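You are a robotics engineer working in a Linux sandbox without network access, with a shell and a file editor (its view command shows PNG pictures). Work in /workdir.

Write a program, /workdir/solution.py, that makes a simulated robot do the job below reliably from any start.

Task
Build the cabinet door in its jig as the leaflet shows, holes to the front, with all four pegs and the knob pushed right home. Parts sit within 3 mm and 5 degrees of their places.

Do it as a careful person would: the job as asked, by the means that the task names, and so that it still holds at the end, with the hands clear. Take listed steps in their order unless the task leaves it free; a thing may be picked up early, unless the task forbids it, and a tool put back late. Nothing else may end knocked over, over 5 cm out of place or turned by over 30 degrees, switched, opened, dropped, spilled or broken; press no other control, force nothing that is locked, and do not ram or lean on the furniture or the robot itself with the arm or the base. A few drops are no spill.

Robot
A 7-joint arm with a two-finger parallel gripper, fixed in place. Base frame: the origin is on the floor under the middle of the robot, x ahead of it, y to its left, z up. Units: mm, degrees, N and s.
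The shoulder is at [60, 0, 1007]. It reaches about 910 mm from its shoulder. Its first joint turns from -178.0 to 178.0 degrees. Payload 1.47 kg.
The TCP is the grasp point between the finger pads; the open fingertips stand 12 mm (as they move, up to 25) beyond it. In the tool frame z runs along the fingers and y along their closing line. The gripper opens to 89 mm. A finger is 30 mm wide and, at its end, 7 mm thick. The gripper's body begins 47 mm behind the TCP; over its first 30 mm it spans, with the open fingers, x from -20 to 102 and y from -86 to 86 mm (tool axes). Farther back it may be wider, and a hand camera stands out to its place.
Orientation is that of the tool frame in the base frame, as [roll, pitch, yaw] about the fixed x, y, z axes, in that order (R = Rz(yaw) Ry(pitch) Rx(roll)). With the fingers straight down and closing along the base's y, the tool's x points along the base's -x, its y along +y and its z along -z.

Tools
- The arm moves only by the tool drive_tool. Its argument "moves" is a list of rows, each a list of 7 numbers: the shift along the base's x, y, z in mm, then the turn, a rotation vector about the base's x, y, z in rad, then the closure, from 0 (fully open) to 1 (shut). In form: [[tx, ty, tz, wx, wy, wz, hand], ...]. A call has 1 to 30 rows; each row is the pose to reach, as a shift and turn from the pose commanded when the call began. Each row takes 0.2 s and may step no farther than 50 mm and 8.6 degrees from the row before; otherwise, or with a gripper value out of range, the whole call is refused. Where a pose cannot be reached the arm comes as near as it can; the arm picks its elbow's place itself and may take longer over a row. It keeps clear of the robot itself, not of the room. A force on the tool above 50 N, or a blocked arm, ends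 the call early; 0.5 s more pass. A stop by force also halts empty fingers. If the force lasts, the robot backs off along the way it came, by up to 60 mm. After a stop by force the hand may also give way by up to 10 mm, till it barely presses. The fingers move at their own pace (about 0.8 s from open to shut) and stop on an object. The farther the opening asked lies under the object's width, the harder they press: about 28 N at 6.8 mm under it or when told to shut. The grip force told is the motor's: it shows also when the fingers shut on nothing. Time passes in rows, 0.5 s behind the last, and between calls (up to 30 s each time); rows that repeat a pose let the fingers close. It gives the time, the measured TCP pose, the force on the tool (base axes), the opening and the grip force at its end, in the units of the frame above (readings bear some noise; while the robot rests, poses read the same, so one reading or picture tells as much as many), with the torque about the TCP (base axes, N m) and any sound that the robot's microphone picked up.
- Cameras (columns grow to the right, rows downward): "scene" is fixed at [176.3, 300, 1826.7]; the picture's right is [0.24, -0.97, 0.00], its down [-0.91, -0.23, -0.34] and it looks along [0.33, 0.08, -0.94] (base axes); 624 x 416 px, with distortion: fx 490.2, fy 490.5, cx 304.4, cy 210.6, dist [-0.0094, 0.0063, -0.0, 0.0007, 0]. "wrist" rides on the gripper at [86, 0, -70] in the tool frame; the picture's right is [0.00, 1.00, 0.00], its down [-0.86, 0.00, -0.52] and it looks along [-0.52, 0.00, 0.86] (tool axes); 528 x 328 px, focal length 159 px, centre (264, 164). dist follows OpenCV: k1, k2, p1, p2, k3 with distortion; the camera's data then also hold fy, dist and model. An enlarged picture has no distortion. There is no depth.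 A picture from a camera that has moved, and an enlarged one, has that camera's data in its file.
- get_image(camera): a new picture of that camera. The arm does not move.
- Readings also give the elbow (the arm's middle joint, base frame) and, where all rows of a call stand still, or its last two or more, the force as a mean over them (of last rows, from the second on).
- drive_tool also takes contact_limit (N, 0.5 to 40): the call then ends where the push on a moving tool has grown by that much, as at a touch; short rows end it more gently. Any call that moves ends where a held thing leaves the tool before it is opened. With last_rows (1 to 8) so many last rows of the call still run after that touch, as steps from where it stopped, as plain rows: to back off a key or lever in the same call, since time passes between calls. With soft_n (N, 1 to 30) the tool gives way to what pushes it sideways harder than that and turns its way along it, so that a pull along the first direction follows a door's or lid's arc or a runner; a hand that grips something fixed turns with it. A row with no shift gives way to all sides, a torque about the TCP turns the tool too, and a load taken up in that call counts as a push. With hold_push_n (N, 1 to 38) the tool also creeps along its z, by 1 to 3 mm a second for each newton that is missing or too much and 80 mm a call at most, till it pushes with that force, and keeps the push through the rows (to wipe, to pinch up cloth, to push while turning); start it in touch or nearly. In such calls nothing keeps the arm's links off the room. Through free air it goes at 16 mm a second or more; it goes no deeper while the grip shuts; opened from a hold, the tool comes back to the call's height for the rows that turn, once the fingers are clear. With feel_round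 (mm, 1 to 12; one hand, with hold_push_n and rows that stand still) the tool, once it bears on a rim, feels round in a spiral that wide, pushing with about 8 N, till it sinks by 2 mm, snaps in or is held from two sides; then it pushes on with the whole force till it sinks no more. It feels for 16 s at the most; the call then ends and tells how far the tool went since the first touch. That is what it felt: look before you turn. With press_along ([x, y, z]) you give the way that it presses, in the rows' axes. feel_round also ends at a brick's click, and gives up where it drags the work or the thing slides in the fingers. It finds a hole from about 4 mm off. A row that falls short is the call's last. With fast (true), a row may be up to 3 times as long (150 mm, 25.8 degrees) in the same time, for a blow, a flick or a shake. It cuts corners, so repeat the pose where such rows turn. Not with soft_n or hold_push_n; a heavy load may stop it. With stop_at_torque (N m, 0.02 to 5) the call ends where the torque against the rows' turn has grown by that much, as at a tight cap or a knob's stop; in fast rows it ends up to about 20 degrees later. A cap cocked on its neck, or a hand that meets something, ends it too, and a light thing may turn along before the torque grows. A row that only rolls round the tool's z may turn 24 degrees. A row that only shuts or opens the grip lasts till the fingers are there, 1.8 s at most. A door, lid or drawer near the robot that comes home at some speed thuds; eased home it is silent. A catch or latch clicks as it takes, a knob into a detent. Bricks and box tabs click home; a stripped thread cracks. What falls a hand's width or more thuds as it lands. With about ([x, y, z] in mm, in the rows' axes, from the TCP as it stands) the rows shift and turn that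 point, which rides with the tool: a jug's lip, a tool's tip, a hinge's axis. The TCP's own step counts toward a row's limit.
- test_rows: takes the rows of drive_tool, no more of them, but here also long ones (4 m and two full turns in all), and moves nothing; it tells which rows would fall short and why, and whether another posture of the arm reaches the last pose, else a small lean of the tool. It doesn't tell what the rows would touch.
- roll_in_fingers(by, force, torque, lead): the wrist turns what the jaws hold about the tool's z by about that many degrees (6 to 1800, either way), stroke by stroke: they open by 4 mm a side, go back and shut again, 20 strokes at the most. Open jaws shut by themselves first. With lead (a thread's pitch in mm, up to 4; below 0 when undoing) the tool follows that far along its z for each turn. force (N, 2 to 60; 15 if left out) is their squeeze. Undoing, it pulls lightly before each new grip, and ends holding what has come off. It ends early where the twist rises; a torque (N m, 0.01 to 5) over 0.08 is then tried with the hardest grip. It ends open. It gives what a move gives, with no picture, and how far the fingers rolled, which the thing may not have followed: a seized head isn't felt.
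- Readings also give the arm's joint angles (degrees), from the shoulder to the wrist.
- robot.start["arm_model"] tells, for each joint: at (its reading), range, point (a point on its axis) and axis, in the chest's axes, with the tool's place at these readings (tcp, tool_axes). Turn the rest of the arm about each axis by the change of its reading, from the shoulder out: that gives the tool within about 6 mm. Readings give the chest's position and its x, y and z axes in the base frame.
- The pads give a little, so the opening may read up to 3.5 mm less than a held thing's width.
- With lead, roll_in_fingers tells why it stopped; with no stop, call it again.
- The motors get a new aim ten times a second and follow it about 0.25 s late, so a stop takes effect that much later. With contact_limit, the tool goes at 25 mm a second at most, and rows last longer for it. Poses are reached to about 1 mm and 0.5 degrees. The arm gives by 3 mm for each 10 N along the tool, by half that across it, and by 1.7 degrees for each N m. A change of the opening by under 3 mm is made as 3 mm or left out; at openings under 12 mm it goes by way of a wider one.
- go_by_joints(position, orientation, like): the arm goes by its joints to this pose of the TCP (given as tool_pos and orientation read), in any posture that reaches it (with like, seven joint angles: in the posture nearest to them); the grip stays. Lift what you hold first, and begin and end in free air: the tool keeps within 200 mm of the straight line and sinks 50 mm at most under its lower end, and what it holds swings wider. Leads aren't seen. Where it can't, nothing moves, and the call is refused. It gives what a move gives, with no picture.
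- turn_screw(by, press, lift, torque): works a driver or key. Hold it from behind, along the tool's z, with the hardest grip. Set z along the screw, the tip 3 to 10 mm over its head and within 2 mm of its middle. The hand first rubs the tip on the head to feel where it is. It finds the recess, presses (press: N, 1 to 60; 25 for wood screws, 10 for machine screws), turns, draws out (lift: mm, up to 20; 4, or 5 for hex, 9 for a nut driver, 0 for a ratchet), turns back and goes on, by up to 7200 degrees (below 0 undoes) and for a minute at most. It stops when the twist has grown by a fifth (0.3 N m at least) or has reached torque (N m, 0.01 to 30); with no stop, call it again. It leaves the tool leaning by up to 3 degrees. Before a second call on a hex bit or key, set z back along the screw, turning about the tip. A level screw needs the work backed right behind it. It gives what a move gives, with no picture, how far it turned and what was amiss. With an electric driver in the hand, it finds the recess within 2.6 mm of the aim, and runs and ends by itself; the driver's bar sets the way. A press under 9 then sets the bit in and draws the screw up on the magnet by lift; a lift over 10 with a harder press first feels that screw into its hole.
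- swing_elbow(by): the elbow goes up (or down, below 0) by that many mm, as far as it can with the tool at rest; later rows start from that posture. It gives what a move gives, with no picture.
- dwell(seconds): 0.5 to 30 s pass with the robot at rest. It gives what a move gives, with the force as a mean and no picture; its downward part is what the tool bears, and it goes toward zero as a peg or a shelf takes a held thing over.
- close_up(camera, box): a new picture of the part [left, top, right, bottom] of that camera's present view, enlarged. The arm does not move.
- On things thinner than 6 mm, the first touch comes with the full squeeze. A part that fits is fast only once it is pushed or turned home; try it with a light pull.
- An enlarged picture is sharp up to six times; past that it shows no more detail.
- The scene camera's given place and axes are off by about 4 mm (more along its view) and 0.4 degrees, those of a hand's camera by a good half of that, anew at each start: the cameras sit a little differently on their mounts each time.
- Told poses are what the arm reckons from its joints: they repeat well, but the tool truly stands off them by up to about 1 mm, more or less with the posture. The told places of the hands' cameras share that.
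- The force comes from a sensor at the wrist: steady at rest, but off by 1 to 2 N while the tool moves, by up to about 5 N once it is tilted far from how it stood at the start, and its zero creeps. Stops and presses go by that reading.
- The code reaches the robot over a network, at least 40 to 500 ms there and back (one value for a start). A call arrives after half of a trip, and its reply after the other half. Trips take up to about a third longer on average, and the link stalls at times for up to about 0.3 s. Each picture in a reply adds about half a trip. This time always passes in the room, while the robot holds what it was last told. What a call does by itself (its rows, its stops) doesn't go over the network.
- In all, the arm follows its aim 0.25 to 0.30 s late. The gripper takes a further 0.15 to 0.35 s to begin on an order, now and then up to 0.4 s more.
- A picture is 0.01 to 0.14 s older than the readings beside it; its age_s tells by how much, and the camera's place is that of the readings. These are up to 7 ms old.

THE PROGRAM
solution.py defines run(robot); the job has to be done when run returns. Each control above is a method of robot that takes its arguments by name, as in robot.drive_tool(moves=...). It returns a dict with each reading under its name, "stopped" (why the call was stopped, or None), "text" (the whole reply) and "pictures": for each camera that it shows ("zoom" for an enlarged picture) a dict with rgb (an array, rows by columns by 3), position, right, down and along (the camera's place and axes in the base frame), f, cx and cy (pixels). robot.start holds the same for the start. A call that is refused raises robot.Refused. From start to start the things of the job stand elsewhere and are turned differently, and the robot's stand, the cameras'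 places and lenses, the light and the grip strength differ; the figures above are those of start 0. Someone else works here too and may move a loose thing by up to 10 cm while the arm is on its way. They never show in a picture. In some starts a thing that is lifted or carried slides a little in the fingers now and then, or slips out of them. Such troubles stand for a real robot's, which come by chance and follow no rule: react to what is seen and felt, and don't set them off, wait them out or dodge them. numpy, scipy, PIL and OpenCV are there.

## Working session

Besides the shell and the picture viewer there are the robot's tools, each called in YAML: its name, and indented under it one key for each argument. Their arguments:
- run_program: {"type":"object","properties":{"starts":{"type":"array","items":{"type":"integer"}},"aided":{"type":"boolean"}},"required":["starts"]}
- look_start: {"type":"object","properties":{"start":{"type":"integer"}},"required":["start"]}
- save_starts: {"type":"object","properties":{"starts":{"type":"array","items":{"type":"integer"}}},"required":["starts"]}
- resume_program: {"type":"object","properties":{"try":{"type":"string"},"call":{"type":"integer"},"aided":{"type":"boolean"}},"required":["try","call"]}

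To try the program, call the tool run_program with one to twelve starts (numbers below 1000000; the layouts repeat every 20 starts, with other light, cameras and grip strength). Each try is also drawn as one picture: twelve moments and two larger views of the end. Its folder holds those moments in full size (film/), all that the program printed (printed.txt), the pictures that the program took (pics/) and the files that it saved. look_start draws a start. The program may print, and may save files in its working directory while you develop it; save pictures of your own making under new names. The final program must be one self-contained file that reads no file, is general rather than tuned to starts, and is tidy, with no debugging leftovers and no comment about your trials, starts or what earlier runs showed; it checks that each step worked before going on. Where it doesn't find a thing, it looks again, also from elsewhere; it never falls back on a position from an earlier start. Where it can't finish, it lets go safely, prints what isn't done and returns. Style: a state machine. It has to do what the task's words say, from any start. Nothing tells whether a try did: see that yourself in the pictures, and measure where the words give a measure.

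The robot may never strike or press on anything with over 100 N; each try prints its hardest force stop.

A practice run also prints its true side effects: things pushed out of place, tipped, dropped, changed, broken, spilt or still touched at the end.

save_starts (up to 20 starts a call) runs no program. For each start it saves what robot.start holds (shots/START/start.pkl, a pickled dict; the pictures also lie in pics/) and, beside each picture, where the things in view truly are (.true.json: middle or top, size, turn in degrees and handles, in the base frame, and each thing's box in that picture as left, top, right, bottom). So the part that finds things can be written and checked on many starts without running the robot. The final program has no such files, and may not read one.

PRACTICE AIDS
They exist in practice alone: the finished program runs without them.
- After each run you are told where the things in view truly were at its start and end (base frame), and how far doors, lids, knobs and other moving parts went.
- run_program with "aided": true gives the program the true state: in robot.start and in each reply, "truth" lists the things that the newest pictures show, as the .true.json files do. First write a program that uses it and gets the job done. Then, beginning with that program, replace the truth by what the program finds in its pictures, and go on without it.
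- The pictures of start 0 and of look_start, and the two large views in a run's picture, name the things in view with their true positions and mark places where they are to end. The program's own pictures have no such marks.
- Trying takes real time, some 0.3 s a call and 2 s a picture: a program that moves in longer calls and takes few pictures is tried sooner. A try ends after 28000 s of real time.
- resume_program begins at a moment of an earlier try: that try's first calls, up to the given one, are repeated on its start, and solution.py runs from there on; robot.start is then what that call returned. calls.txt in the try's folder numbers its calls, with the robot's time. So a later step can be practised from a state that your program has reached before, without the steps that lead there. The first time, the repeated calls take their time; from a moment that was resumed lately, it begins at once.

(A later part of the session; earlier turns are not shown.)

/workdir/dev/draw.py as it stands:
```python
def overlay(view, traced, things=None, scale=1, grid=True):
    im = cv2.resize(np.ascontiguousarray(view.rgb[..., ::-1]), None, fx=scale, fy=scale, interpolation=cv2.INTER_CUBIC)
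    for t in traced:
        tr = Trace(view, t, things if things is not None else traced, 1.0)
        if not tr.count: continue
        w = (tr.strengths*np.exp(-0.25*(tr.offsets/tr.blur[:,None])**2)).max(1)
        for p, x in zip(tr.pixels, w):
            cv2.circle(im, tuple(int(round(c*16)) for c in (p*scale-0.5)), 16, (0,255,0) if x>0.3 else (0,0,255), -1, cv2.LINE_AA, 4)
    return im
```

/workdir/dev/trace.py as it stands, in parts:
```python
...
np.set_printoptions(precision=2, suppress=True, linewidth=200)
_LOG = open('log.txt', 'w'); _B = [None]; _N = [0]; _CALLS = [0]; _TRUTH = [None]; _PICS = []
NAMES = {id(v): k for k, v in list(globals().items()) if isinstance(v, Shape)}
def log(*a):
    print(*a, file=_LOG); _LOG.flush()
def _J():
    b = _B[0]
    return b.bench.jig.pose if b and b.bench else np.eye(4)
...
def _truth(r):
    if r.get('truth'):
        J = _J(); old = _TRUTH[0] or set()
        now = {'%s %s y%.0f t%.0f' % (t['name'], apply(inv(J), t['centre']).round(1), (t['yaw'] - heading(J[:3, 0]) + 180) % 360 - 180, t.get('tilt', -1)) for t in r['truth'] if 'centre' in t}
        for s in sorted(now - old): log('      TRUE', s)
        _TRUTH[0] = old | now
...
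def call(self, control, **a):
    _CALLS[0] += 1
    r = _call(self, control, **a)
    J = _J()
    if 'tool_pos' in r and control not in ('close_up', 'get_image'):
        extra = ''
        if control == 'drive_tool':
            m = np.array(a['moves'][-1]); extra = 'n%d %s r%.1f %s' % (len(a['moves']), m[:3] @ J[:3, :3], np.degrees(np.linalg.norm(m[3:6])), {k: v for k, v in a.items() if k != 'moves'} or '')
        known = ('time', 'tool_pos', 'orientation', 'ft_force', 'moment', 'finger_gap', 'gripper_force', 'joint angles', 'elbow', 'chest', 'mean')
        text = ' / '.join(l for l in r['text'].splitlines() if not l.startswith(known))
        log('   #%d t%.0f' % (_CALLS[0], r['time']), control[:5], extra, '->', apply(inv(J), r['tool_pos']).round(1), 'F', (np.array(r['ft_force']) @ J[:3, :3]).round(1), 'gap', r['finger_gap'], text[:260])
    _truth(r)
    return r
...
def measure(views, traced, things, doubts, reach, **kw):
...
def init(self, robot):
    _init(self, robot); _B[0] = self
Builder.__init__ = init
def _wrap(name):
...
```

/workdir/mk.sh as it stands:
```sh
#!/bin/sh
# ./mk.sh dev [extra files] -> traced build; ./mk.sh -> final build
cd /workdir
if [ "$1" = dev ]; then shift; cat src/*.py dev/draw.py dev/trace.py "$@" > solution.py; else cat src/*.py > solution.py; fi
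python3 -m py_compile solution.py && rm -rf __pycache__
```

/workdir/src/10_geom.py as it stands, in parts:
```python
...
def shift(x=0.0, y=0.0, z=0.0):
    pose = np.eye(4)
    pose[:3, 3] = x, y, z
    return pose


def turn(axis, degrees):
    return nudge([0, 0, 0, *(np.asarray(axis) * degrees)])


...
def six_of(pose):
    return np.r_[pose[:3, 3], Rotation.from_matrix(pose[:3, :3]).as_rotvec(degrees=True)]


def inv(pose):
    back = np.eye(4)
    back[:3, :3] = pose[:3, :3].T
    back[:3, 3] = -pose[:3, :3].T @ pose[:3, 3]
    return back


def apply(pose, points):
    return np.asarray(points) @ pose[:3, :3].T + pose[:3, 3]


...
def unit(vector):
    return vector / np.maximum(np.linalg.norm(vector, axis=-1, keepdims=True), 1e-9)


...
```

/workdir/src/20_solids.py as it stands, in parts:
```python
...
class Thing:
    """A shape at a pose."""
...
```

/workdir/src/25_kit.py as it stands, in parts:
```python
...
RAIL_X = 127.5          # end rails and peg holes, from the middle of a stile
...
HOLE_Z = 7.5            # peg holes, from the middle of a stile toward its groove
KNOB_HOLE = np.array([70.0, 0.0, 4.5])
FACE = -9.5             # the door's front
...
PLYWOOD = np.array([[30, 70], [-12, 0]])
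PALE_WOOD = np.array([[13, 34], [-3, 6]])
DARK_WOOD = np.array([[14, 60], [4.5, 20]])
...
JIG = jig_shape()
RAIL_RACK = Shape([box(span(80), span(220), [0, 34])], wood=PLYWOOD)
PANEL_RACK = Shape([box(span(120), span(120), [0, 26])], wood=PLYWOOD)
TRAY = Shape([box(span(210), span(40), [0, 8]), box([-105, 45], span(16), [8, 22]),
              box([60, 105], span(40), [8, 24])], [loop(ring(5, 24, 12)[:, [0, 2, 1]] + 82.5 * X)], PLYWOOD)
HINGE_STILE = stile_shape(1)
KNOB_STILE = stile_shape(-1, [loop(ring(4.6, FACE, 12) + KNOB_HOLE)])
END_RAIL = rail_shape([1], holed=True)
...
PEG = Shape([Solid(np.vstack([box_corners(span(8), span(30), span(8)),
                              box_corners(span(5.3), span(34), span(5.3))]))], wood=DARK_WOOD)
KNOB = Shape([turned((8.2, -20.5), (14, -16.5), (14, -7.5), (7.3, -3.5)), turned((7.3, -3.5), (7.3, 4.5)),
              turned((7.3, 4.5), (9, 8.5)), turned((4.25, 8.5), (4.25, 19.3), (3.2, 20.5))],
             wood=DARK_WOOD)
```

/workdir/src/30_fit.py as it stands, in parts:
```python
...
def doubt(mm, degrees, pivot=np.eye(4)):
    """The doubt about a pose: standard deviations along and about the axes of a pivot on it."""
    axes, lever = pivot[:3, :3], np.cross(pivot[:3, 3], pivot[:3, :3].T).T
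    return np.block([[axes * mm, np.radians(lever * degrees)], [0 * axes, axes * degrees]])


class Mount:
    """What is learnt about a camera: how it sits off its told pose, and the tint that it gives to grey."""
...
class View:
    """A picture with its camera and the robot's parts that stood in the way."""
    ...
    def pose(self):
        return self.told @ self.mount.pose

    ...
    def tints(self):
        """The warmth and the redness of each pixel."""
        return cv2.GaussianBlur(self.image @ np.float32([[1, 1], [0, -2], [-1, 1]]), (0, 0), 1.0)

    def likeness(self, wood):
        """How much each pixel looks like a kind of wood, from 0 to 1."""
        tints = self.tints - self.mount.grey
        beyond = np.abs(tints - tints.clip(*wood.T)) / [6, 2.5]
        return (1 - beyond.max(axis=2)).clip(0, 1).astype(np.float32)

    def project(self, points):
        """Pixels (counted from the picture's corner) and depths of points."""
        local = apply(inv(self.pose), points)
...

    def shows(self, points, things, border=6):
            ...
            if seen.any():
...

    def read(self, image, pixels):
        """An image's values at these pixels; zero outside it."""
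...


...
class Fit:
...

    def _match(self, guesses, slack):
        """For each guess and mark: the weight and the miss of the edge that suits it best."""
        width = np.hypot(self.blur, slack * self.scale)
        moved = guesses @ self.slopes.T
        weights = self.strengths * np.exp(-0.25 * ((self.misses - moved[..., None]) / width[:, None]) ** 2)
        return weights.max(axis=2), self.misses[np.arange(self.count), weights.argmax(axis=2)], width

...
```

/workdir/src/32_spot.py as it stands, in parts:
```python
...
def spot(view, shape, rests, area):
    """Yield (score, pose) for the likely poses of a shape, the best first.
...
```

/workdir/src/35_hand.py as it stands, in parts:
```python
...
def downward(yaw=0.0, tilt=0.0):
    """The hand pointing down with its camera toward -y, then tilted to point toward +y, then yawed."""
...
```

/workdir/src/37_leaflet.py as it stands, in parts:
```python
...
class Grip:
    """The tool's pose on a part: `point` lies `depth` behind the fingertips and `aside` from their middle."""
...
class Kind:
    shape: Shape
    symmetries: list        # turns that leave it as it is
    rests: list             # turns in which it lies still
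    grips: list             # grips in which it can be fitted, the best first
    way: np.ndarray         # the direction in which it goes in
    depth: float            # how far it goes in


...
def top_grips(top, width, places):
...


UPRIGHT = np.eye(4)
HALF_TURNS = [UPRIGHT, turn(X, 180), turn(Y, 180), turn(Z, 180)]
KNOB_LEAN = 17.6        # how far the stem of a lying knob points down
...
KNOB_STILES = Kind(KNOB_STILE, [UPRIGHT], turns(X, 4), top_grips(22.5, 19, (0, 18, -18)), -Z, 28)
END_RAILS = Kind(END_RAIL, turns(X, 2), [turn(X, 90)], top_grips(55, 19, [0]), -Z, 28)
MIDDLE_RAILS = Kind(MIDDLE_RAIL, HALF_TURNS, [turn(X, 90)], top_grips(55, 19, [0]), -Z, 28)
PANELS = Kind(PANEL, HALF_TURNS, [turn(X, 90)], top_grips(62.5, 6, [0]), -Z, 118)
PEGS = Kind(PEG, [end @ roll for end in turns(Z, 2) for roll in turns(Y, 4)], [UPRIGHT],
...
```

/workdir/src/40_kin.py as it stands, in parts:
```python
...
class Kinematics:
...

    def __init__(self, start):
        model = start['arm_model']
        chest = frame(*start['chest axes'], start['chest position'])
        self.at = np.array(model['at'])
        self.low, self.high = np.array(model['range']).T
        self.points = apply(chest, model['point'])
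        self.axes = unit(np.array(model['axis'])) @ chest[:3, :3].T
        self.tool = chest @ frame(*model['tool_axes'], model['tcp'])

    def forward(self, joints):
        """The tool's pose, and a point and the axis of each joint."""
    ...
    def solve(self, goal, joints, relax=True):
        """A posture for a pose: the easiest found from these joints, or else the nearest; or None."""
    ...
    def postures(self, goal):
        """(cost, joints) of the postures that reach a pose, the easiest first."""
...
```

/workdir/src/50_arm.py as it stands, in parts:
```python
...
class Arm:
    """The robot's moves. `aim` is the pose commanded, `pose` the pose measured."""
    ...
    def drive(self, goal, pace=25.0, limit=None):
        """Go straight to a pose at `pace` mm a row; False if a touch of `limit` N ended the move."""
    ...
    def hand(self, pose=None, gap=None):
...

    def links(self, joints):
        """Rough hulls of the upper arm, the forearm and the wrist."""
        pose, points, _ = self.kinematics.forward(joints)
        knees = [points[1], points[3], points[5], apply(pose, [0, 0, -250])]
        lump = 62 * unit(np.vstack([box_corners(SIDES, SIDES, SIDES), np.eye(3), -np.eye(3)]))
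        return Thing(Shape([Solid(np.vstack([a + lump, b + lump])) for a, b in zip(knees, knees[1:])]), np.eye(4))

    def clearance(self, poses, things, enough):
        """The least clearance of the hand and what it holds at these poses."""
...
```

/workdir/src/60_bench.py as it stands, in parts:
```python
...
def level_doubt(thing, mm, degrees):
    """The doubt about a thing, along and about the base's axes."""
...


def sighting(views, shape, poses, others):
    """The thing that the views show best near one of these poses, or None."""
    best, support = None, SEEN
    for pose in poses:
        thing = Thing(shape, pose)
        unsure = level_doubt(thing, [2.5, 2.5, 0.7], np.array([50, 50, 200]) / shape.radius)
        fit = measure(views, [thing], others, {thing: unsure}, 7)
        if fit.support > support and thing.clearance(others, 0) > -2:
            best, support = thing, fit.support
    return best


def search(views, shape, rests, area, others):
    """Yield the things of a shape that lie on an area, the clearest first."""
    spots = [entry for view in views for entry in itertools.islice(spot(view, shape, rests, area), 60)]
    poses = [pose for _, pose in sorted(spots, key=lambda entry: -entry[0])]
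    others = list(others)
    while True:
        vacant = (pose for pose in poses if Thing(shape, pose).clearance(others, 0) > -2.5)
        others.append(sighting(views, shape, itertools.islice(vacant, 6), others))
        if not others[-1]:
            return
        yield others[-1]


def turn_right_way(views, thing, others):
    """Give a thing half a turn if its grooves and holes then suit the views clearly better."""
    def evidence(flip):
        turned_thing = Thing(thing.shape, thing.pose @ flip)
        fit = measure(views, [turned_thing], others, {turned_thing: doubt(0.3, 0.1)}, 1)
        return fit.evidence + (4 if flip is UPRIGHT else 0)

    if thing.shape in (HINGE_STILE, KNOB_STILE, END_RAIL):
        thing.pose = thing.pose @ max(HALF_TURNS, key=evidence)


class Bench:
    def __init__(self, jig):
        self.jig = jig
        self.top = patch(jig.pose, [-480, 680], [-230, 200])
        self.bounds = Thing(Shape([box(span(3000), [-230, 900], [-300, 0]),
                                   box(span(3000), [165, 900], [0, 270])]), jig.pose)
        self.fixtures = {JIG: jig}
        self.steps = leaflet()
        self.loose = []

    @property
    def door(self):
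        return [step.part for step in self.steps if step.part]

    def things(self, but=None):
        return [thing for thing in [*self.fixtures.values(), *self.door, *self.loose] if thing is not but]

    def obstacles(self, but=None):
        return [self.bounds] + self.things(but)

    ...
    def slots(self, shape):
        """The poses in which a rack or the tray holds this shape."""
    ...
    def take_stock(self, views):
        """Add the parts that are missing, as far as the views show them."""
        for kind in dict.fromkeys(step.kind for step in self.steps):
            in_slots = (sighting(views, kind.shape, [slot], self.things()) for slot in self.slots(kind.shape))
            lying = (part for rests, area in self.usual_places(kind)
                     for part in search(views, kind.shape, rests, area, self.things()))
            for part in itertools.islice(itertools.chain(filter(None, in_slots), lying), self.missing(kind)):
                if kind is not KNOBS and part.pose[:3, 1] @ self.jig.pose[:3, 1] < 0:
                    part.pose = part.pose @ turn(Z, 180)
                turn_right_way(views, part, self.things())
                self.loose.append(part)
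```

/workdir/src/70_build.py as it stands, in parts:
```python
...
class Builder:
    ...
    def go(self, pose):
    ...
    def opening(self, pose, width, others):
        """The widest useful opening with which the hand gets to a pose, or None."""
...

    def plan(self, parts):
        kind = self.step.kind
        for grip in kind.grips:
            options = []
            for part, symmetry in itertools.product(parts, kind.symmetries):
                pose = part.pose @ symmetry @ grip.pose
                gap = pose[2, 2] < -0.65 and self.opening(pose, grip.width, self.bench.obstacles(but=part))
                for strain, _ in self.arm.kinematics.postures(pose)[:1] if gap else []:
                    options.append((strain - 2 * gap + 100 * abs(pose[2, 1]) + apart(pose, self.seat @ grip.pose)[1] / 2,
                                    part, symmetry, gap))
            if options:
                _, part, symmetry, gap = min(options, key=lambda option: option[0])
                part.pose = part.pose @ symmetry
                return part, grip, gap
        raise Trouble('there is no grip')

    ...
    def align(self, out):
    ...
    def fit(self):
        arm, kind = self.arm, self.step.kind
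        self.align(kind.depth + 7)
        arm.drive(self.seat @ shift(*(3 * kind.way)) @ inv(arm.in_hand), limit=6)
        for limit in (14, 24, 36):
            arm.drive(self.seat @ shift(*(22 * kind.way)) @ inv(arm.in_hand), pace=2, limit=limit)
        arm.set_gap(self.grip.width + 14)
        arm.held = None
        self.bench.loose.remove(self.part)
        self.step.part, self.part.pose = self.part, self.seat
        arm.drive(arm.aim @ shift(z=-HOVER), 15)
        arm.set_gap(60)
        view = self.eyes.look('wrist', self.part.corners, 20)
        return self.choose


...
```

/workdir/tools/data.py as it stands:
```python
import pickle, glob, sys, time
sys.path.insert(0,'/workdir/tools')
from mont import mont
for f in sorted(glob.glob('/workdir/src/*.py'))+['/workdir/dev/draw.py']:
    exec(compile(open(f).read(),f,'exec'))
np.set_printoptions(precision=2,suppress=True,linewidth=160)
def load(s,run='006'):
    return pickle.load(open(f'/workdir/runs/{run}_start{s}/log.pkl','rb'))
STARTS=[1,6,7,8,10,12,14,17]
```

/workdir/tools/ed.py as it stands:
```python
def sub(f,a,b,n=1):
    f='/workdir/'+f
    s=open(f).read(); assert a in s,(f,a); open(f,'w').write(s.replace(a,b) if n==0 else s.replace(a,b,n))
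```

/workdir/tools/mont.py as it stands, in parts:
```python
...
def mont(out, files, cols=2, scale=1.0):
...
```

View /workdir/v/a.png

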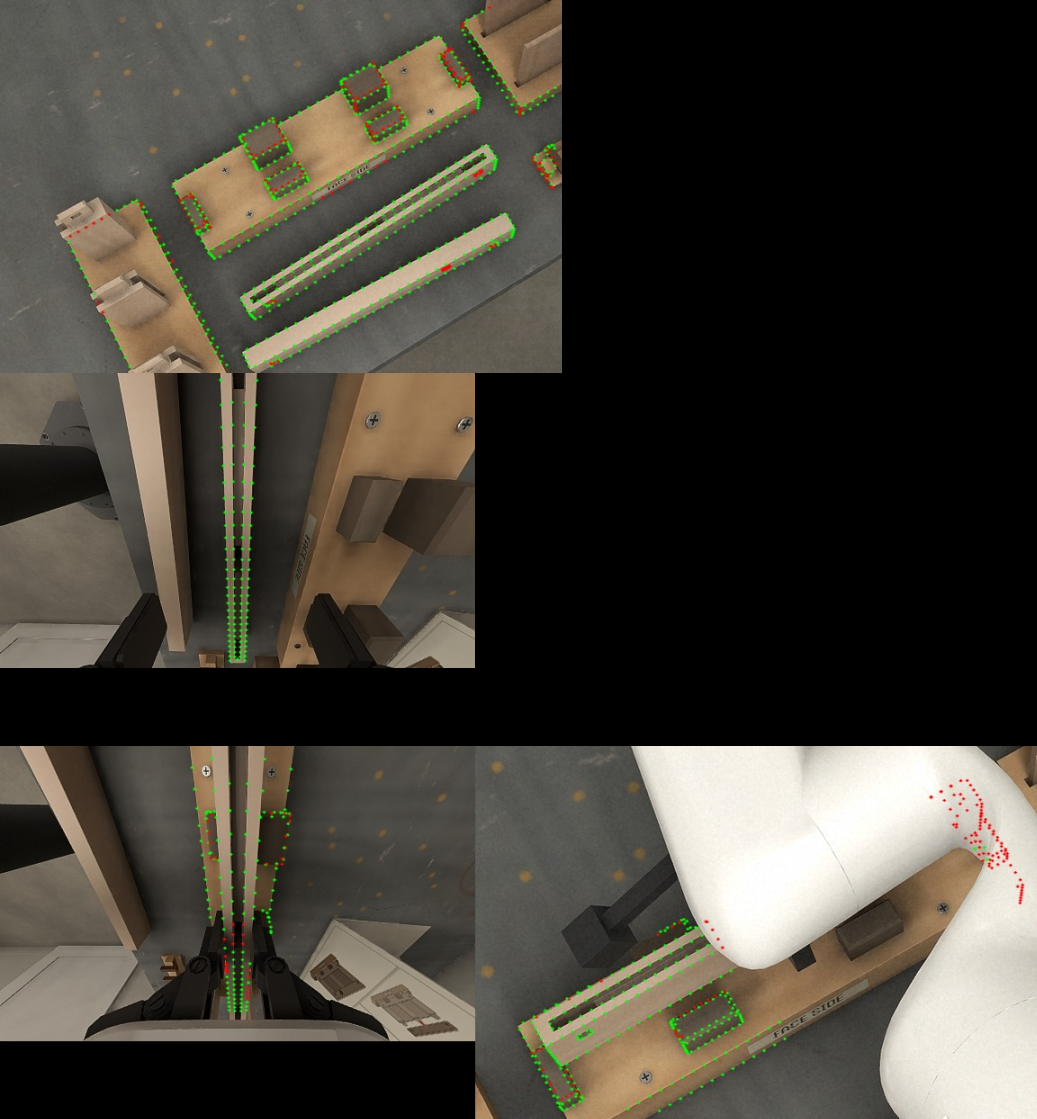

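```bash
cd /workdir && cat > /tmp/a.py <<'EOF'
exec(open('/workdir/tools/data.py').read())
d=load(6); k=Kinematics(d['start'])
p,pts,ax=k.forward(np.array([0,0,0,90,0,90,0.]))
print(p,pts,ax,sep='\n')
EOF
python3 /tmp/a.py
```

```text
[[   1.      0.     -0.    531.13]
 [   0.     -1.      0.      0.09]
 [  -0.     -0.     -1.   1130.68]
 [   0.      0.      0.      1.  ]]
[[  60.      0.01 1007.  ]
 [  60.      0.01 1007.  ]
 [  60.      0.02 1300.05]
 [ 112.54    0.06 1300.01]
 [ 455.04    0.03 1377.48]
 [ 455.04    0.03 1377.48]
 [ 531.06    0.05 1280.48]]
[[ 0.  0.  1.]
 [-0.  1.  0.]
 [ 0.  0.  1.]
 [-0.  1. -0.]
 [ 1.  0. -0.]
 [-0.  1.  0.]
 [-0.  0. -1.]]
```

```bash
cd /workdir && python3 - <<'EOF'
exec(open('tools/ed.py').read())
sub('src/50_arm.py','''        pose, points, _ = self.kinematics.forward(joints)
        knees = [points[1], points[3], points[5], apply(pose, [0, 0, -250])]''','''        pose, points, axes = self.kinematics.forward(joints)
        knees = [points[1], points[3], points[4] - 300 * axes[4], points[4], apply(pose, [0, 0, -250])]''')
sub('src/60_bench.py','''        if fit.support > support and thing.clearance(others, 0) > -2:''','''        if fit.support > support:''')
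sub('src/60_bench.py','''        others.append(sighting(views, shape, itertools.islice(vacant, 6), others))
        if not others[-1]:
            return
        yield others[-1]''','''        thing = sighting(views, shape, itertools.islice(vacant, 6), others)
        if not thing or thing.clearance(others, 0) < -2.5:
            return
        others.append(thing)
        yield thing''')
sub('src/60_bench.py','''for slot in self.slots(kind.shape))''','''for slot in self.slots(kind.shape)
                        if Thing(kind.shape, slot).clearance(self.loose, 0) > -2)''')
sub('dev/trace.py',"'chest', 'mean')","'chest', 'mean', 'joints allow')")
sub('dev/trace.py',"        log('   #%d","        text = re.sub('the force on the tool changed by as much as was asked[^/]*', 'touch ', text)\n        log('   #%d")
EOF
./mk.sh dev
```

```text
(no output)
```

run_program:
  starts: [0]
  aided: true

```text
start 0: the program crashed; ended at 96 s after 50 calls; force stops 0; side effects: shk rail a is still touched; picture: runs/009_start0/film.png
truly, at the start (base frame, mm): hinge stile middle [404.0, 416.0, 762.0], turned -43.0 degrees; knob stile middle [344.0, 390.0, 762.0], turned -48.0 degrees; end rail middle [212.0, 559.0, 829.0], turned -45.0 degrees; middle rail middle [269.0, 615.0, 829.0], turned -45.0 degrees; end rail middle [325.0, 672.0, 829.0], turned 135.0 degrees; door panel middle [636.0, 269.0, 808.0], turned -45.0 degrees; door panel middle [686.0, 318.0, 808.0], turned -45.0 degrees; square peg middle [527.0, 244.0, 766.0], turned -45.0 degrees; square peg middle [550.0, 215.0, 766.0], turned -43.0 degrees; square peg middle [583.0, 187.0, 766.0], turned -45.0 degrees; square peg middle [607.0, 159.0, 766.0], turned -42.0 degrees; wooden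 knob middle [649.0, 122.0, 772.0], turned -45.0 degrees
truly, at the end (base frame, mm): hinge stile middle [485.0, 484.0, 802.0], turned 135.0 degrees; knob stile middle [344.0, 390.0, 762.0], turned -48.0 degrees; end rail middle [212.0, 559.0, 865.0], turned -45.0 degrees; middle rail middle [269.0, 615.0, 829.0], turned -45.0 degrees; end rail middle [325.0, 672.0, 829.0], turned 135.0 degrees; door panel middle [636.0, 269.0, 808.0], turned -45.0 degrees; door panel middle [686.0, 318.0, 808.0], turned -45.0 degrees; square peg middle [527.0, 244.0, 766.0], turned -45.0 degrees; square peg middle [550.0, 215.0, 766.0], turned -43.0 degrees; square peg middle [583.0, 187.0, 766.0], turned -45.0 degrees; square peg middle [607.0, 159.0, 766.0], turned -42.0 degrees; wooden knob middle [649.0, 122.0, 772.0], turned -45.0 degrees
Traceback (most recent call last):
  File "solution.py", line 1126, in run
    state = state()
  File "solution.py", line 1199, in g
    try: return f(self, *a, **k)
                ~^^^^^^^^^^^^^^^
  File "solution.py", line 1108, in fit
    self.align(kind.depth + 7)
    ~~~~~~~~~~^^^^^^^^^^^^^^^^
  File "solution.py", line 1092, in align
    self.go(pose @ inv(arm.in_hand)) if _ == 0 else arm.drive(pose @ inv(arm.in_hand))
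    ~~~~~~~^^^^^^^^^^^^^^^^^^^^^^^^^
  File "solution.py", line 994, in go
    self.arm.travel(pose, self.bench.obstacles(but=self.arm.held))
    ~~~~~~~~~~~~~~~^^^^^^^^^^^^^^^^^^^^^^^^^^^^^^^^^^^^^^^^^^^^^^^
  File "solution.py", line 831, in travel
    raise Trouble('there is no free way')
<run_path>.Trouble: there is no free way
```

```bash
cd /workdir && grep -v TRUE runs/009_start0/log.txt | cut -c1-200 | sed -n '12,70p'; cd runs/009_start0; python3 ../../tools/mont.py ../../v/a.png 2 1 m002.jpg m003.jpg; ls pics | head -40 | tr '\n' ' '; cat pics/004_zoom.json
```

```text
  M002 survey sup 0.64 n 1213 cam [-1.34  4.04  0.07]
== pick hinge stile cpu 13
   #19 t43 go_by  -> [  -7.8 -104.8  108.3] F [-0.3  0.1  0. ] gap 88.7 
  M003 sighting sup 0.78 n 108 HINGE_STILE at [  -8.1 -104.8   22.8] d [ 0.13 -0.21  0.26] [ 0.01 -0.03  0.  ]
   #21 t46 drive n1 [0. 0. 0.] r0.0  -> [  -7.9 -104.9  108.1] F [-0.1  0.1  0. ] gap 35.3 
   #22 t47 drive n2 [  0.08  -0.09 -24.74] r0.0  -> [  -7.9 -105.8   83.6] F [0.1 0.2 0.2] gap 35.3 
   #23 t49 drive n2 [ -0.01   0.17 -35.  ] r0.0 {'contact_limit': 8.0} -> [  -7.8 -105.4   47.9] F [-0.1 -0.   0.1] gap 35.3 
   #24 t51 drive n1 [0. 0. 0.] r0.0  -> [  -7.8 -105.5   48. ] F [ 0.  -0.3  0.2] gap 18.7 
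   #25 t53 drive n4 [ 0. -0. 35.] r0.0  -> [  -8.1 -105.4   83.4] F [-0.1  0.1 -1.7] gap 18.7 
== fit hinge stile cpu 13
   #26 t55 drive n4 [ 0.    0.   81.68] r0.0  -> [  -8.4 -105.2  164.5] F [-0.2 -0.1 -1.6] gap 18.7 
   #27 t60 go_by  -> [ -0.2  -0.4 164.4] F [-0.2  0.1 -1.6] gap 18.7 
   #28 t61 drive n2 [  0.   0. -30.] r0.0  -> [ -0.3  -0.3 134.4] F [ 0.   0.  -1.4] gap 18.7 
  M004 align sup 0.46 n 508 HINGE_STILE at [  0.2  -0.2 109.3] d [0.49 0.23 0.37] [-0.09  0.43 -0.13] | cam [ 0.27  0.17 -0.  ] | cam [-0.17 -0.93  2.58]
   #31 t64 drive n1 [-0.68 -0.27 -0.37] r0.5  -> [ -0.6  -0.6 135. ] F [ 0.1  0.  -1.5] gap 18.7 
  M005 align sup 0.44 n 515 HINGE_STILE at [  0.2  -0.3 109.1] d [ 0.17 -0.01 -0.8 ] [-0.05  0.05 -0.  ] | cam [0.21 0.2  0.06] | cam [-0.16 -1.05  2.91]
   #34 t66 drive n1 [-0.2  -0.01  0.8 ] r0.1  -> [ -0.6  -0.8 135. ] F [-0.1  0.1 -1.4] gap 18.7 
   #35 t69 drive n2 [  0.  -0. -50.] r0.0 {'contact_limit': 6.0} -> [-0.7  0.2 88.1] F [ 0.1 -1.1  3.1] gap 18.7 
   #36 t71 drive n10 [ -0.  -0. -19.] r0.0 {'contact_limit': 14.0} -> [-0.6  0.2 88.1] F [-0.1 -0.6  0.2] gap 18.7 stopped in row 6: touch 
   #37 t74 drive n11 [ -0.     0.   -21.71] r0.0 {'contact_limit': 24.0} -> [-1.1  0.5 79.3] F [ 0.1 -8.6 18.3] gap 18.7 
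   #38 t76 drive n1 [0. 0. 0.] r0.0 {'contact_limit': 36.0} -> [-1.1  0.5 79.3] F [ 0.2 -8.8 18.5] gap 18.7 
   #39 t78 drive n1 [0. 0. 0.] r0.0  -> [-1.1  0.4 79.2] F [-0.1  0.1  0. ] gap 33.1 
   #40 t80 drive n4 [-0.5  -0.15 60.  ] r0.0  -> [ -1.9  -0.7 125.4] F [-0.1 -0.1 -0.2] gap 33.1 
   #41 t81 drive n1 [0. 0. 0.] r0.0  -> [ -1.8  -0.3 125.7] F [-0.1  0.1 -0.1] gap 60.5 
== pick left rail cpu 14
   #43 t84 drive n4 [ 0.    0.   80.34] r0.0  -> [ -1.3  -1.  206. ] F [ 0.1  0.4 -0.3] gap 60.5 
   #44 t86 go_by  -> [-246.4 -140.8  206.2] F [-0.2  0.2 -0.2] gap 60.5 
  M006 sighting sup 0.73 n 158 END_RAIL at [-244.8 -140.    89.3] d [0.65 0.16 0.56] [-0.1   0.09 -0.17]
   #46 t88 drive n1 [0. 0. 0.] r0.0  -> [-246.1 -140.7  206.3] F [-0.1  0.2  0. ] gap 35.6 
   #47 t90 drive n2 [  0.78   0.37 -24.44] r0.2  -> [-244.4 -140.4  182.4] F [-0.1  0.1  0. ] gap 35.3 
   #48 t92 drive n2 [ -0.08   0.01 -35.  ] r0.0 {'contact_limit': 8.0} -> [-244.5 -140.4  146.5] F [0.  0.  0.1] gap 35.3 
   #49 t94 drive n1 [0. 0. 0.] r0.0  -> [-244.6 -140.3  147. ] F [0.1 0.1 0. ] gap 18.7 
   #50 t95 drive n4 [ 0.  0. 35.] r0.0  -> [-244.5 -139.8  183.2] F [-0.4 -0.1 -0.8] gap 18.7 
== fit left rail cpu 14
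!! TROUBLE there is no free way
000_scene.json 000_scene.png 000_wrist.json 000_wrist.png 002_zoom.json 002_zoom.png 005_zoom.json 005_zoom.png 006_zoom.json 006_zoom.png 008_zoom.json 008_zoom.png 009_zoom.json 009_zoom.png 012_zoom.json 012_zoom.png 013_zoom.json 013_zoom.png 017_zoom.json 017_zoom.png 018_zoom.json 018_zoom.png 019_zoom.json 019_zoom.png 022_zoom.json 022_zoom.png 025_zoom.json 025_zoom.png 037_zoom.json 037_zoom.png 038_zoom.json 038_zoom.png 040_zoom.json 040_zoom.png 041_zoom.json 041_zoom.png 053_zoom.json 053_zoom.png 057_zoom.json 057_zoom.png cat: pics/004_zoom.json: No such file or directory
```

View /workdir/v/a.png

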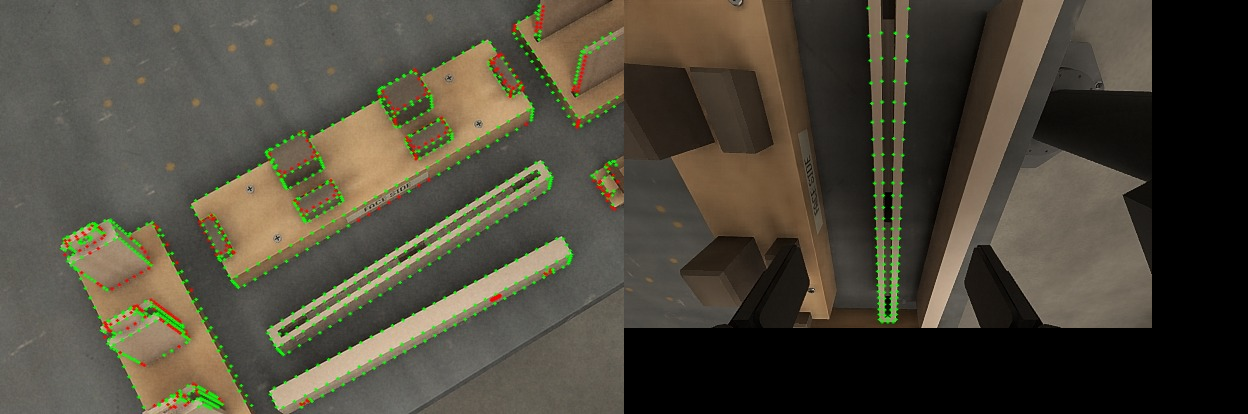

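```bash
cd /workdir && tail -5 runs/009_start0/calls.txt | cut -c1-300; cat > /tmp/a.py <<'EOF'
exec(open('/workdir/tools/data.py').read())
st=pickle.load(open('/workdir/shots/0/start.pkl','rb'))
class R: start=st
arm=Arm(R); k=arm.kinematics
J=turn(Z,-45)@shift(0,685,740)
g=END_RAILS.grips[0]
a=J@shift(-244.5,-140,183)@downward(-90); b=J@shift(-127.5,0,175)@g.pose
print(k.postures(a),k.postures(b))
ja=k.postures(a)[0][1]; jb=k.postures(b)[0][1]
for h in (0,30,100): print(k.solve(shift(z=h)@a,ja,False),k.solve(shift(z=h)@b,jb,False))
bench=Bench(Thing(JIG,J))
for h in (0,30,100):
  print(arm.hand(shift(z=h)@b,19).clearance(bench.obstacles(),14),Thing(END_RAIL,shift(z=h)@b@inv(g.pose)).clearance(bench.obstacles(),14))
EOF
python3 /tmp/a.py
```

```text
46 88.0 s drive_tool
47 89.5 s drive_tool
48 91.8 s drive_tool
49 93.6 s drive_tool
50 95.4 s drive_tool
[(np.float64(8.161209736879671), array([ 74.28,  22.93,   0.52,  94.1 ,  -0.22,  62.98, -60.13]))] [(np.float64(9.375047656330393), array([ 59.68,  43.41,   0.24,  53.47,  -0.16,  83.13, -75.12]))]
[ 74.28  22.93   0.52  94.1   -0.23  62.98 -60.13] [ 59.68  43.42   0.24  53.45  -0.16  83.14 -75.12]
[ 74.28  21.64   0.52  90.98  -0.21  67.39 -60.14] [ 59.7   45.48   0.24  44.98  -0.17  89.54 -75.12]
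[ 74.29  20.49   0.53  81.17  -0.19  78.35 -60.16] None
14 14
14 14
14 14
```

```bash
cd /workdir && python3 - <<'EOF'
exec(open('tools/ed.py').read())
sub('src/40_kin.py','''        self.points = apply''','''        self.low[3] = self.STRAIGHT
        self.points = apply''')
sub('src/40_kin.py','''
    def __init__(self, start):''','''    STRAIGHT = 23.0                                           # the elbow's reading at full stretch

    def __init__(self, start):''')
sub('src/37_leaflet.py','''top_grips(62.5, 6, [0]), -Z, 118)''','''
              [Grip([0, 0, 62.5], downward(yaw, tilt), 6, depth) for depth in (36, 22)
               for tilt in (0, 15, 30) for yaw in (-90, 90)], -Z, (146, 118))''')
sub('src/37_leaflet.py','[turn(X, 90)], \n','[turn(X, 90)],\n')
for a in ('40','28','15','12'):
    for w in ('-Z','Y'):
        try: sub('src/37_leaflet.py',f', {w}, {a})',f', {w}, ({a},))',0)
        except AssertionError: pass
sub('src/37_leaflet.py','depth: float            # how far it goes in','mouths: tuple           # how far from its seat it has to enter an opening')
sub('src/25_kit.py','''             wood=DARK_WOOD)
''','''             wood=DARK_WOOD)

# The holes and grooves that tell a part's sides apart: (middle, outward direction, direction across).
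HOLLOWS = {
    HINGE_STILE: [([x, FACE, HOLE_Z], -Y, X) for x in (-RAIL_X, RAIL_X)]
    + [([x, 0, 22.5], Z, Y) for x in (-RAIL_X, 0, RAIL_X)],
    KNOB_STILE: [([x, FACE, -HOLE_Z], -Y, X) for x in (-RAIL_X, RAIL_X)] + [(KNOB_HOLE + FACE * Y, -Y, X)]
    + [([x, 0, -22.5], -Z, Y) for x in (-RAIL_X, 0, RAIL_X)],
    END_RAIL: [([22.5, 0, z], X, Y) for z in (-30, 0, 30)]}
''')
s=open('src/60_bench.py').read()
a=s.index('def turn_right_way'); b=s.index('class Bench')
s=s[:a]+'''def hollowness(views, thing, others):
    """Above zero if the views show dark where a thing should have holes and grooves; below if they don't."""
    total = 0.0
    for view, (middle, outward, across) in itertools.product(views, HOLLOWS.get(thing.shape, [])):
        points = apply(thing.pose, middle + np.outer([-6.8, 6.8, -1.5, 0, 1.5], across))
        pixels, depth = view.project(points)
        facing = unit(view.pose[:3, 3] - points[3]) @ thing.pose[:3, :3] @ outward
        if facing > max(0.2, 0.6 * depth[3] / view.focal[0]) and view.shows(points, others).all():
            light = view.read(view.image, pixels).mean(axis=1)
            total += np.clip((light[:2].min() - light[2:].min()) / 6 - 1, -1, 1)
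    return total


def turn_right_way(views, thing, others):
    """Give a thing half a turn if its holes and grooves then suit the views clearly better."""
    scores = [hollowness(views, Thing(thing.shape, thing.pose @ flip), others) for flip in HALF_TURNS]
    if max(scores) > scores[0] + 0.8:
        thing.pose = thing.pose @ HALF_TURNS[np.argmax(scores)]


'''+s[b:]
open('src/60_bench.py','w').write(s)
s=open('src/30_fit.py').read()
a=s.index('    @property\n    def evidence'); b=s.index('    def _match')
open('src/30_fit.py','w').write(s[:a]+s[b:])
sub('src/37_leaflet.py','[UPRIGHT, turn(X, 180), turn(Y, 180), turn(Z, 180)]','[UPRIGHT, turn(Z, 180), turn(X, 180), turn(Y, 180)]')
sub('src/70_build.py','''        for grip in kind.grips:
            options''','''        for grip in self.fitting_grips():
            options''')
sub('src/70_build.py','''    def plan(self''','''    def before_seat(self, distance):
        return self.seat @ shift(*(-distance * self.step.kind.way))

    def fitting_grips(self):
        """The grips with which the present step can be done, the best first."""
        kind, rated = self.step.kind, []
        for rank, grip in enumerate(kind.grips):
            postures = self.arm.kinematics.postures(self.before_seat(kind.mouths[0] + 7) @ grip.pose)
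            if postures and self.opening(self.seat @ grip.pose, grip.width, self.bench.obstacles()):
                rated.append((postures[0][0] + 4 * rank, grip))
        return [grip for _, grip in sorted(rated, key=lambda entry: entry[0])]

    def plan(self''')
sub('src/70_build.py','''            self.go(pose @ inv(arm.in_hand)) if _ == 0 else arm.drive(pose @ inv(arm.in_hand))''','''            arm.drive(pose @ inv(arm.in_hand), limit=6)''')
sub('src/70_build.py','''        self.align(kind.depth + 7)
''','''        self.go(self.before_seat(kind.mouths[0] + 7) @ shift(y=-50) @ self.grip.pose)
        for mouth in kind.mouths:
            self.align(mouth + 7)
''')
sub('src/70_build.py','''(14, 24, 36)''','''(14, 30)''')
EOF
./mk.sh dev
```

```text
(no output)
```

run_program:
  starts: [0]
  aided: true

```text
start 0: the program crashed; ended at 22 s after 16 calls; force stops 0; side effects: none; picture: runs/010_start0/film.png
truly, at the start (base frame, mm): hinge stile middle [404.0, 416.0, 762.0], turned -43.0 degrees; knob stile middle [344.0, 390.0, 762.0], turned -48.0 degrees; end rail middle [212.0, 559.0, 829.0], turned -45.0 degrees; middle rail middle [269.0, 615.0, 829.0], turned -45.0 degrees; end rail middle [325.0, 672.0, 829.0], turned 135.0 degrees; door panel middle [636.0, 269.0, 808.0], turned -45.0 degrees; door panel middle [686.0, 318.0, 808.0], turned -45.0 degrees; square peg middle [527.0, 244.0, 766.0], turned -45.0 degrees; square peg middle [550.0, 215.0, 766.0], turned -43.0 degrees; square peg middle [583.0, 187.0, 766.0], turned -45.0 degrees; square peg middle [607.0, 159.0, 766.0], turned -42.0 degrees; wooden knob middle [649.0, 122.0, 772.0], turned -45.0 degrees
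truly, at the end (base frame, mm): hinge stile middle [404.0, 416.0, 762.0], turned -43.0 degrees; knob stile middle [344.0, 390.0, 762.0], turned -48.0 degrees; end rail middle [212.0, 559.0, 829.0], turned -45.0 degrees; middle rail middle [269.0, 615.0, 829.0], turned -45.0 degrees; end rail middle [325.0, 672.0, 829.0], turned 135.0 degrees; door panel middle [636.0, 269.0, 808.0], turned -45.0 degrees; door panel middle [686.0, 318.0, 808.0], turned -45.0 degrees; square peg middle [527.0, 244.0, 766.0], turned -45.0 degrees; square peg middle [550.0, 215.0, 766.0], turned -43.0 degrees; square peg middle [583.0, 187.0, 766.0], turned -45.0 degrees; square peg middle [607.0, 159.0, 766.0], turned -42.0 degrees; wooden knob middle [649.0, 122.0, 772.0], turned -45.0 degrees
Traceback (most recent call last):
  File "solution.py", line 1156, in run
    state = state()
  File "solution.py", line 1229, in g
    try: return f(self, *a, **k)
                ~^^^^^^^^^^^^^^^
  File "solution.py", line 1049, in survey
    raise Trouble('the racks were not found')
<run_path>.Trouble: the racks were not found
```

```bash
cd /workdir && python3 - <<'EOF'
exec(open('tools/ed.py').read())
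sub('dev/trace.py','''    J = _J()
    if 'tool_pos' in r and''','''    J = _J()
    pickle.dump((control, a, r), _REC); _REC.flush()
    if 'tool_pos' in r and''')
sub('dev/trace.py',"_LOG = open('log.txt', 'w');","_REC = open('rec.pkl', 'wb'); _LOG = open('log.txt', 'w');")
sub('dev/trace.py',"_B[0] = self\n","_B[0] = self; pickle.dump(robot.start, _REC)\n")
EOF
cat >> tools/data.py <<'EOF'
import json
def pics(run):
    out=[]
    for f in sorted(glob.glob(f'/workdir/runs/{run}/pics/*_zoom.json')):
        j=json.load(open(f)); j['rgb']=cv2.imread(f[:-4]+'png')[...,::-1]; out.append(j)
    return out
def record(run):
    f=open(f'/workdir/runs/{run}/rec.pkl','rb'); out=[]
    try:
        while True: out.append(pickle.load(f))
    except EOFError: return out
EOF
cat runs/010_start0/pics/002_zoom.json; grep -v TRUE runs/010_start0/log.txt
cat > /tmp/a.py <<'EOF'
exec(open('/workdir/tools/data.py').read())
m=Mount(); V=[View(p,m) for p in pics('010_start0')]
v=V[0]; m.grey=np.array([np.percentile(v.tints[...,0],30),np.median(v.tints[...,1])]); print(m.grey)
jig=Thing(JIG,turn(Z,-45)@shift(0,685,740))
measure(V[1:7],[jig],[],{jig:doubt([3,3,.7],[0,0,.6]),m:doubt([2,2,3],.3)},10)
b=Bench(jig); views=V[7:10]; J=jig.pose
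for shape in (RAIL_RACK,PANEL_RACK,TRAY):
    spots=sorted([e for v in views for e in itertools.islice(spot(v,shape,[UPRIGHT],b.top),60)],key=lambda e:-e[0])
    print(len(spots))
    for sc,p in [e for e in spots if Thing(shape,e[1]).clearance([jig],0)>-2.5][:8]:
        t=Thing(shape,p); f=measure(views,[t],[jig],{t:level_doubt(t,[2.5,2.5,.7],np.array([50,50,200])/shape.radius)},7)
        print('  %.2f'%sc,six_of(inv(J)@p)[[0,1,5]],'%.2f'%f.support,six_of(inv(J)@t.pose)[[0,1,5]])
mont('/workdir/v/a.png',[v.rgb[...,::-1] for v in views]+[cv2.cvtColor((v.likeness(w)*255).astype(np.uint8),cv2.COLOR_GRAY2BGR) for w in (PLYWOOD,PALE_WOOD,DARK_WOOD) for v in views],3,0.8)
EOF
python3 /tmp/a.py
```

```text
{"position": [486.8, 343.1, 1165.2], "right": [0.5784, -0.8158, 0.0016], "down": [-0.8012, -0.5677, 0.189], "along": [-0.1532, -0.1106, -0.982], "f": 168.9, "cx": 264.5, "cy": 174.2, "age_s": 0.015}== find_jig  cpu 1
   #1 t3 go_by  -> [ 441.1  310.5 1070.2] F [ 0.1  0.1 -0.2] gap 88.7 
== calibrate  cpu 2
   #3 t6 go_by  -> [  0.2 -50.3 169.7] F [-0.6  0.6 -0.1] gap 88.7 
   #6 t10 go_by  -> [  0.  -20.2 149.6] F [-0.1  0.4 -0.3] gap 88.7 
   #9 t14 go_by  -> [-20.2   0.1 170.2] F [-0.1  0.2 -0.1] gap 88.7 
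  M001 calibrate sup 0.66 n 1660 JIG at [-0. -0.  0.] d [ 3.96 -1.82  0.41] [0.   0.   0.23] | cam [ 2.02  0.29 -3.77]
   #12 t17 drive n4 [  0.   0. 100.] r0.0  -> [-23.8   1.6 269.6] F [-0.2  0.1  0.4] gap 88.7 
== survey  cpu 2
   #13 t20 go_by  -> [  40.  -120.3  300.1] F [0.1 0.5 0.2] gap 88.7 
!! TROUBLE the racks were not found
[ 9.61 -3.38]
153
  0.59 [-244.    -62.      0.71] 0.73 [-245.1   -59.97    0.06]
  0.57 [-244.    -62.    179.45] 0.73 [-245.1   -59.97 -179.97]
  0.53 [-224.    -58.    179.45] 0.33 [-223.67  -59.98 -179.95]
  0.51 [-244.   -102.    179.45] 0.46 [-244.99 -101.29 -179.95]
  0.51 [-224.    -58.      0.71] 0.34 [-223.67  -59.98    0.07]
  0.49 [-244.   -102.      0.71] 0.46 [-244.99 -101.29    0.09]
  0.49 [-244.    -30.    179.45] 0.51 [-245.13  -30.44 -179.9 ]
  0.47 [-244.    -30.      0.71] 0.51 [-245.13  -30.44    0.15]
180
  0.50 [261.92  -9.91  90.83] 0.77 [260.69  -9.72  90.1 ]
  0.47 [261.92  -9.91   0.32] 0.77 [260.69  -9.72   0.09]
  0.46 [258.37  -9.91 177.27] 0.76 [ 260.64   -9.74 -179.92]
  0.44 [-249.26 -112.85  -91.2 ] 0.22 [-248.74 -112.41  -89.99]
  0.44 [-249.26 -112.85  177.27] 0.22 [-248.78 -112.43  179.93]
  0.44 [251.27  -9.91   0.32] 0.40 [250.26  -9.76   0.1 ]
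  0.43 [251.27  -9.91 -91.2 ] 0.40 [250.27  -9.76 -89.92]
  0.42 [261.92  11.39  90.83] 0.49 [260.83  12.37  90.09]
180
  0.48 [ 296.   -134.     -7.18] 0.19 [ 296.85 -133.51   -6.6 ]
  0.45 [ 280.   -138.     -0.63] 0.35 [ 278.43 -139.88    0.1 ]
  0.43 [ 260.   -138.     -0.63] 0.29 [ 258.52 -139.88    0.1 ]
  0.41 [ 312.   -142.    176.03] 0.35 [ 310.76 -139.98  179.93]
  0.40 [ 224.   -142.      2.65] 0.28 [ 221.   -140.2     0.41]
  0.39 [ 300.  -142.   179.3] 0.34 [ 296.   -139.85 -179.86]
  0.36 [ 296.   -146.      5.92] 0.20 [ 290.46 -145.74    5.89]
  0.36 [ 312.   -130.   -174.15] 0.19 [ 310.63 -132.46 -176.92]
```

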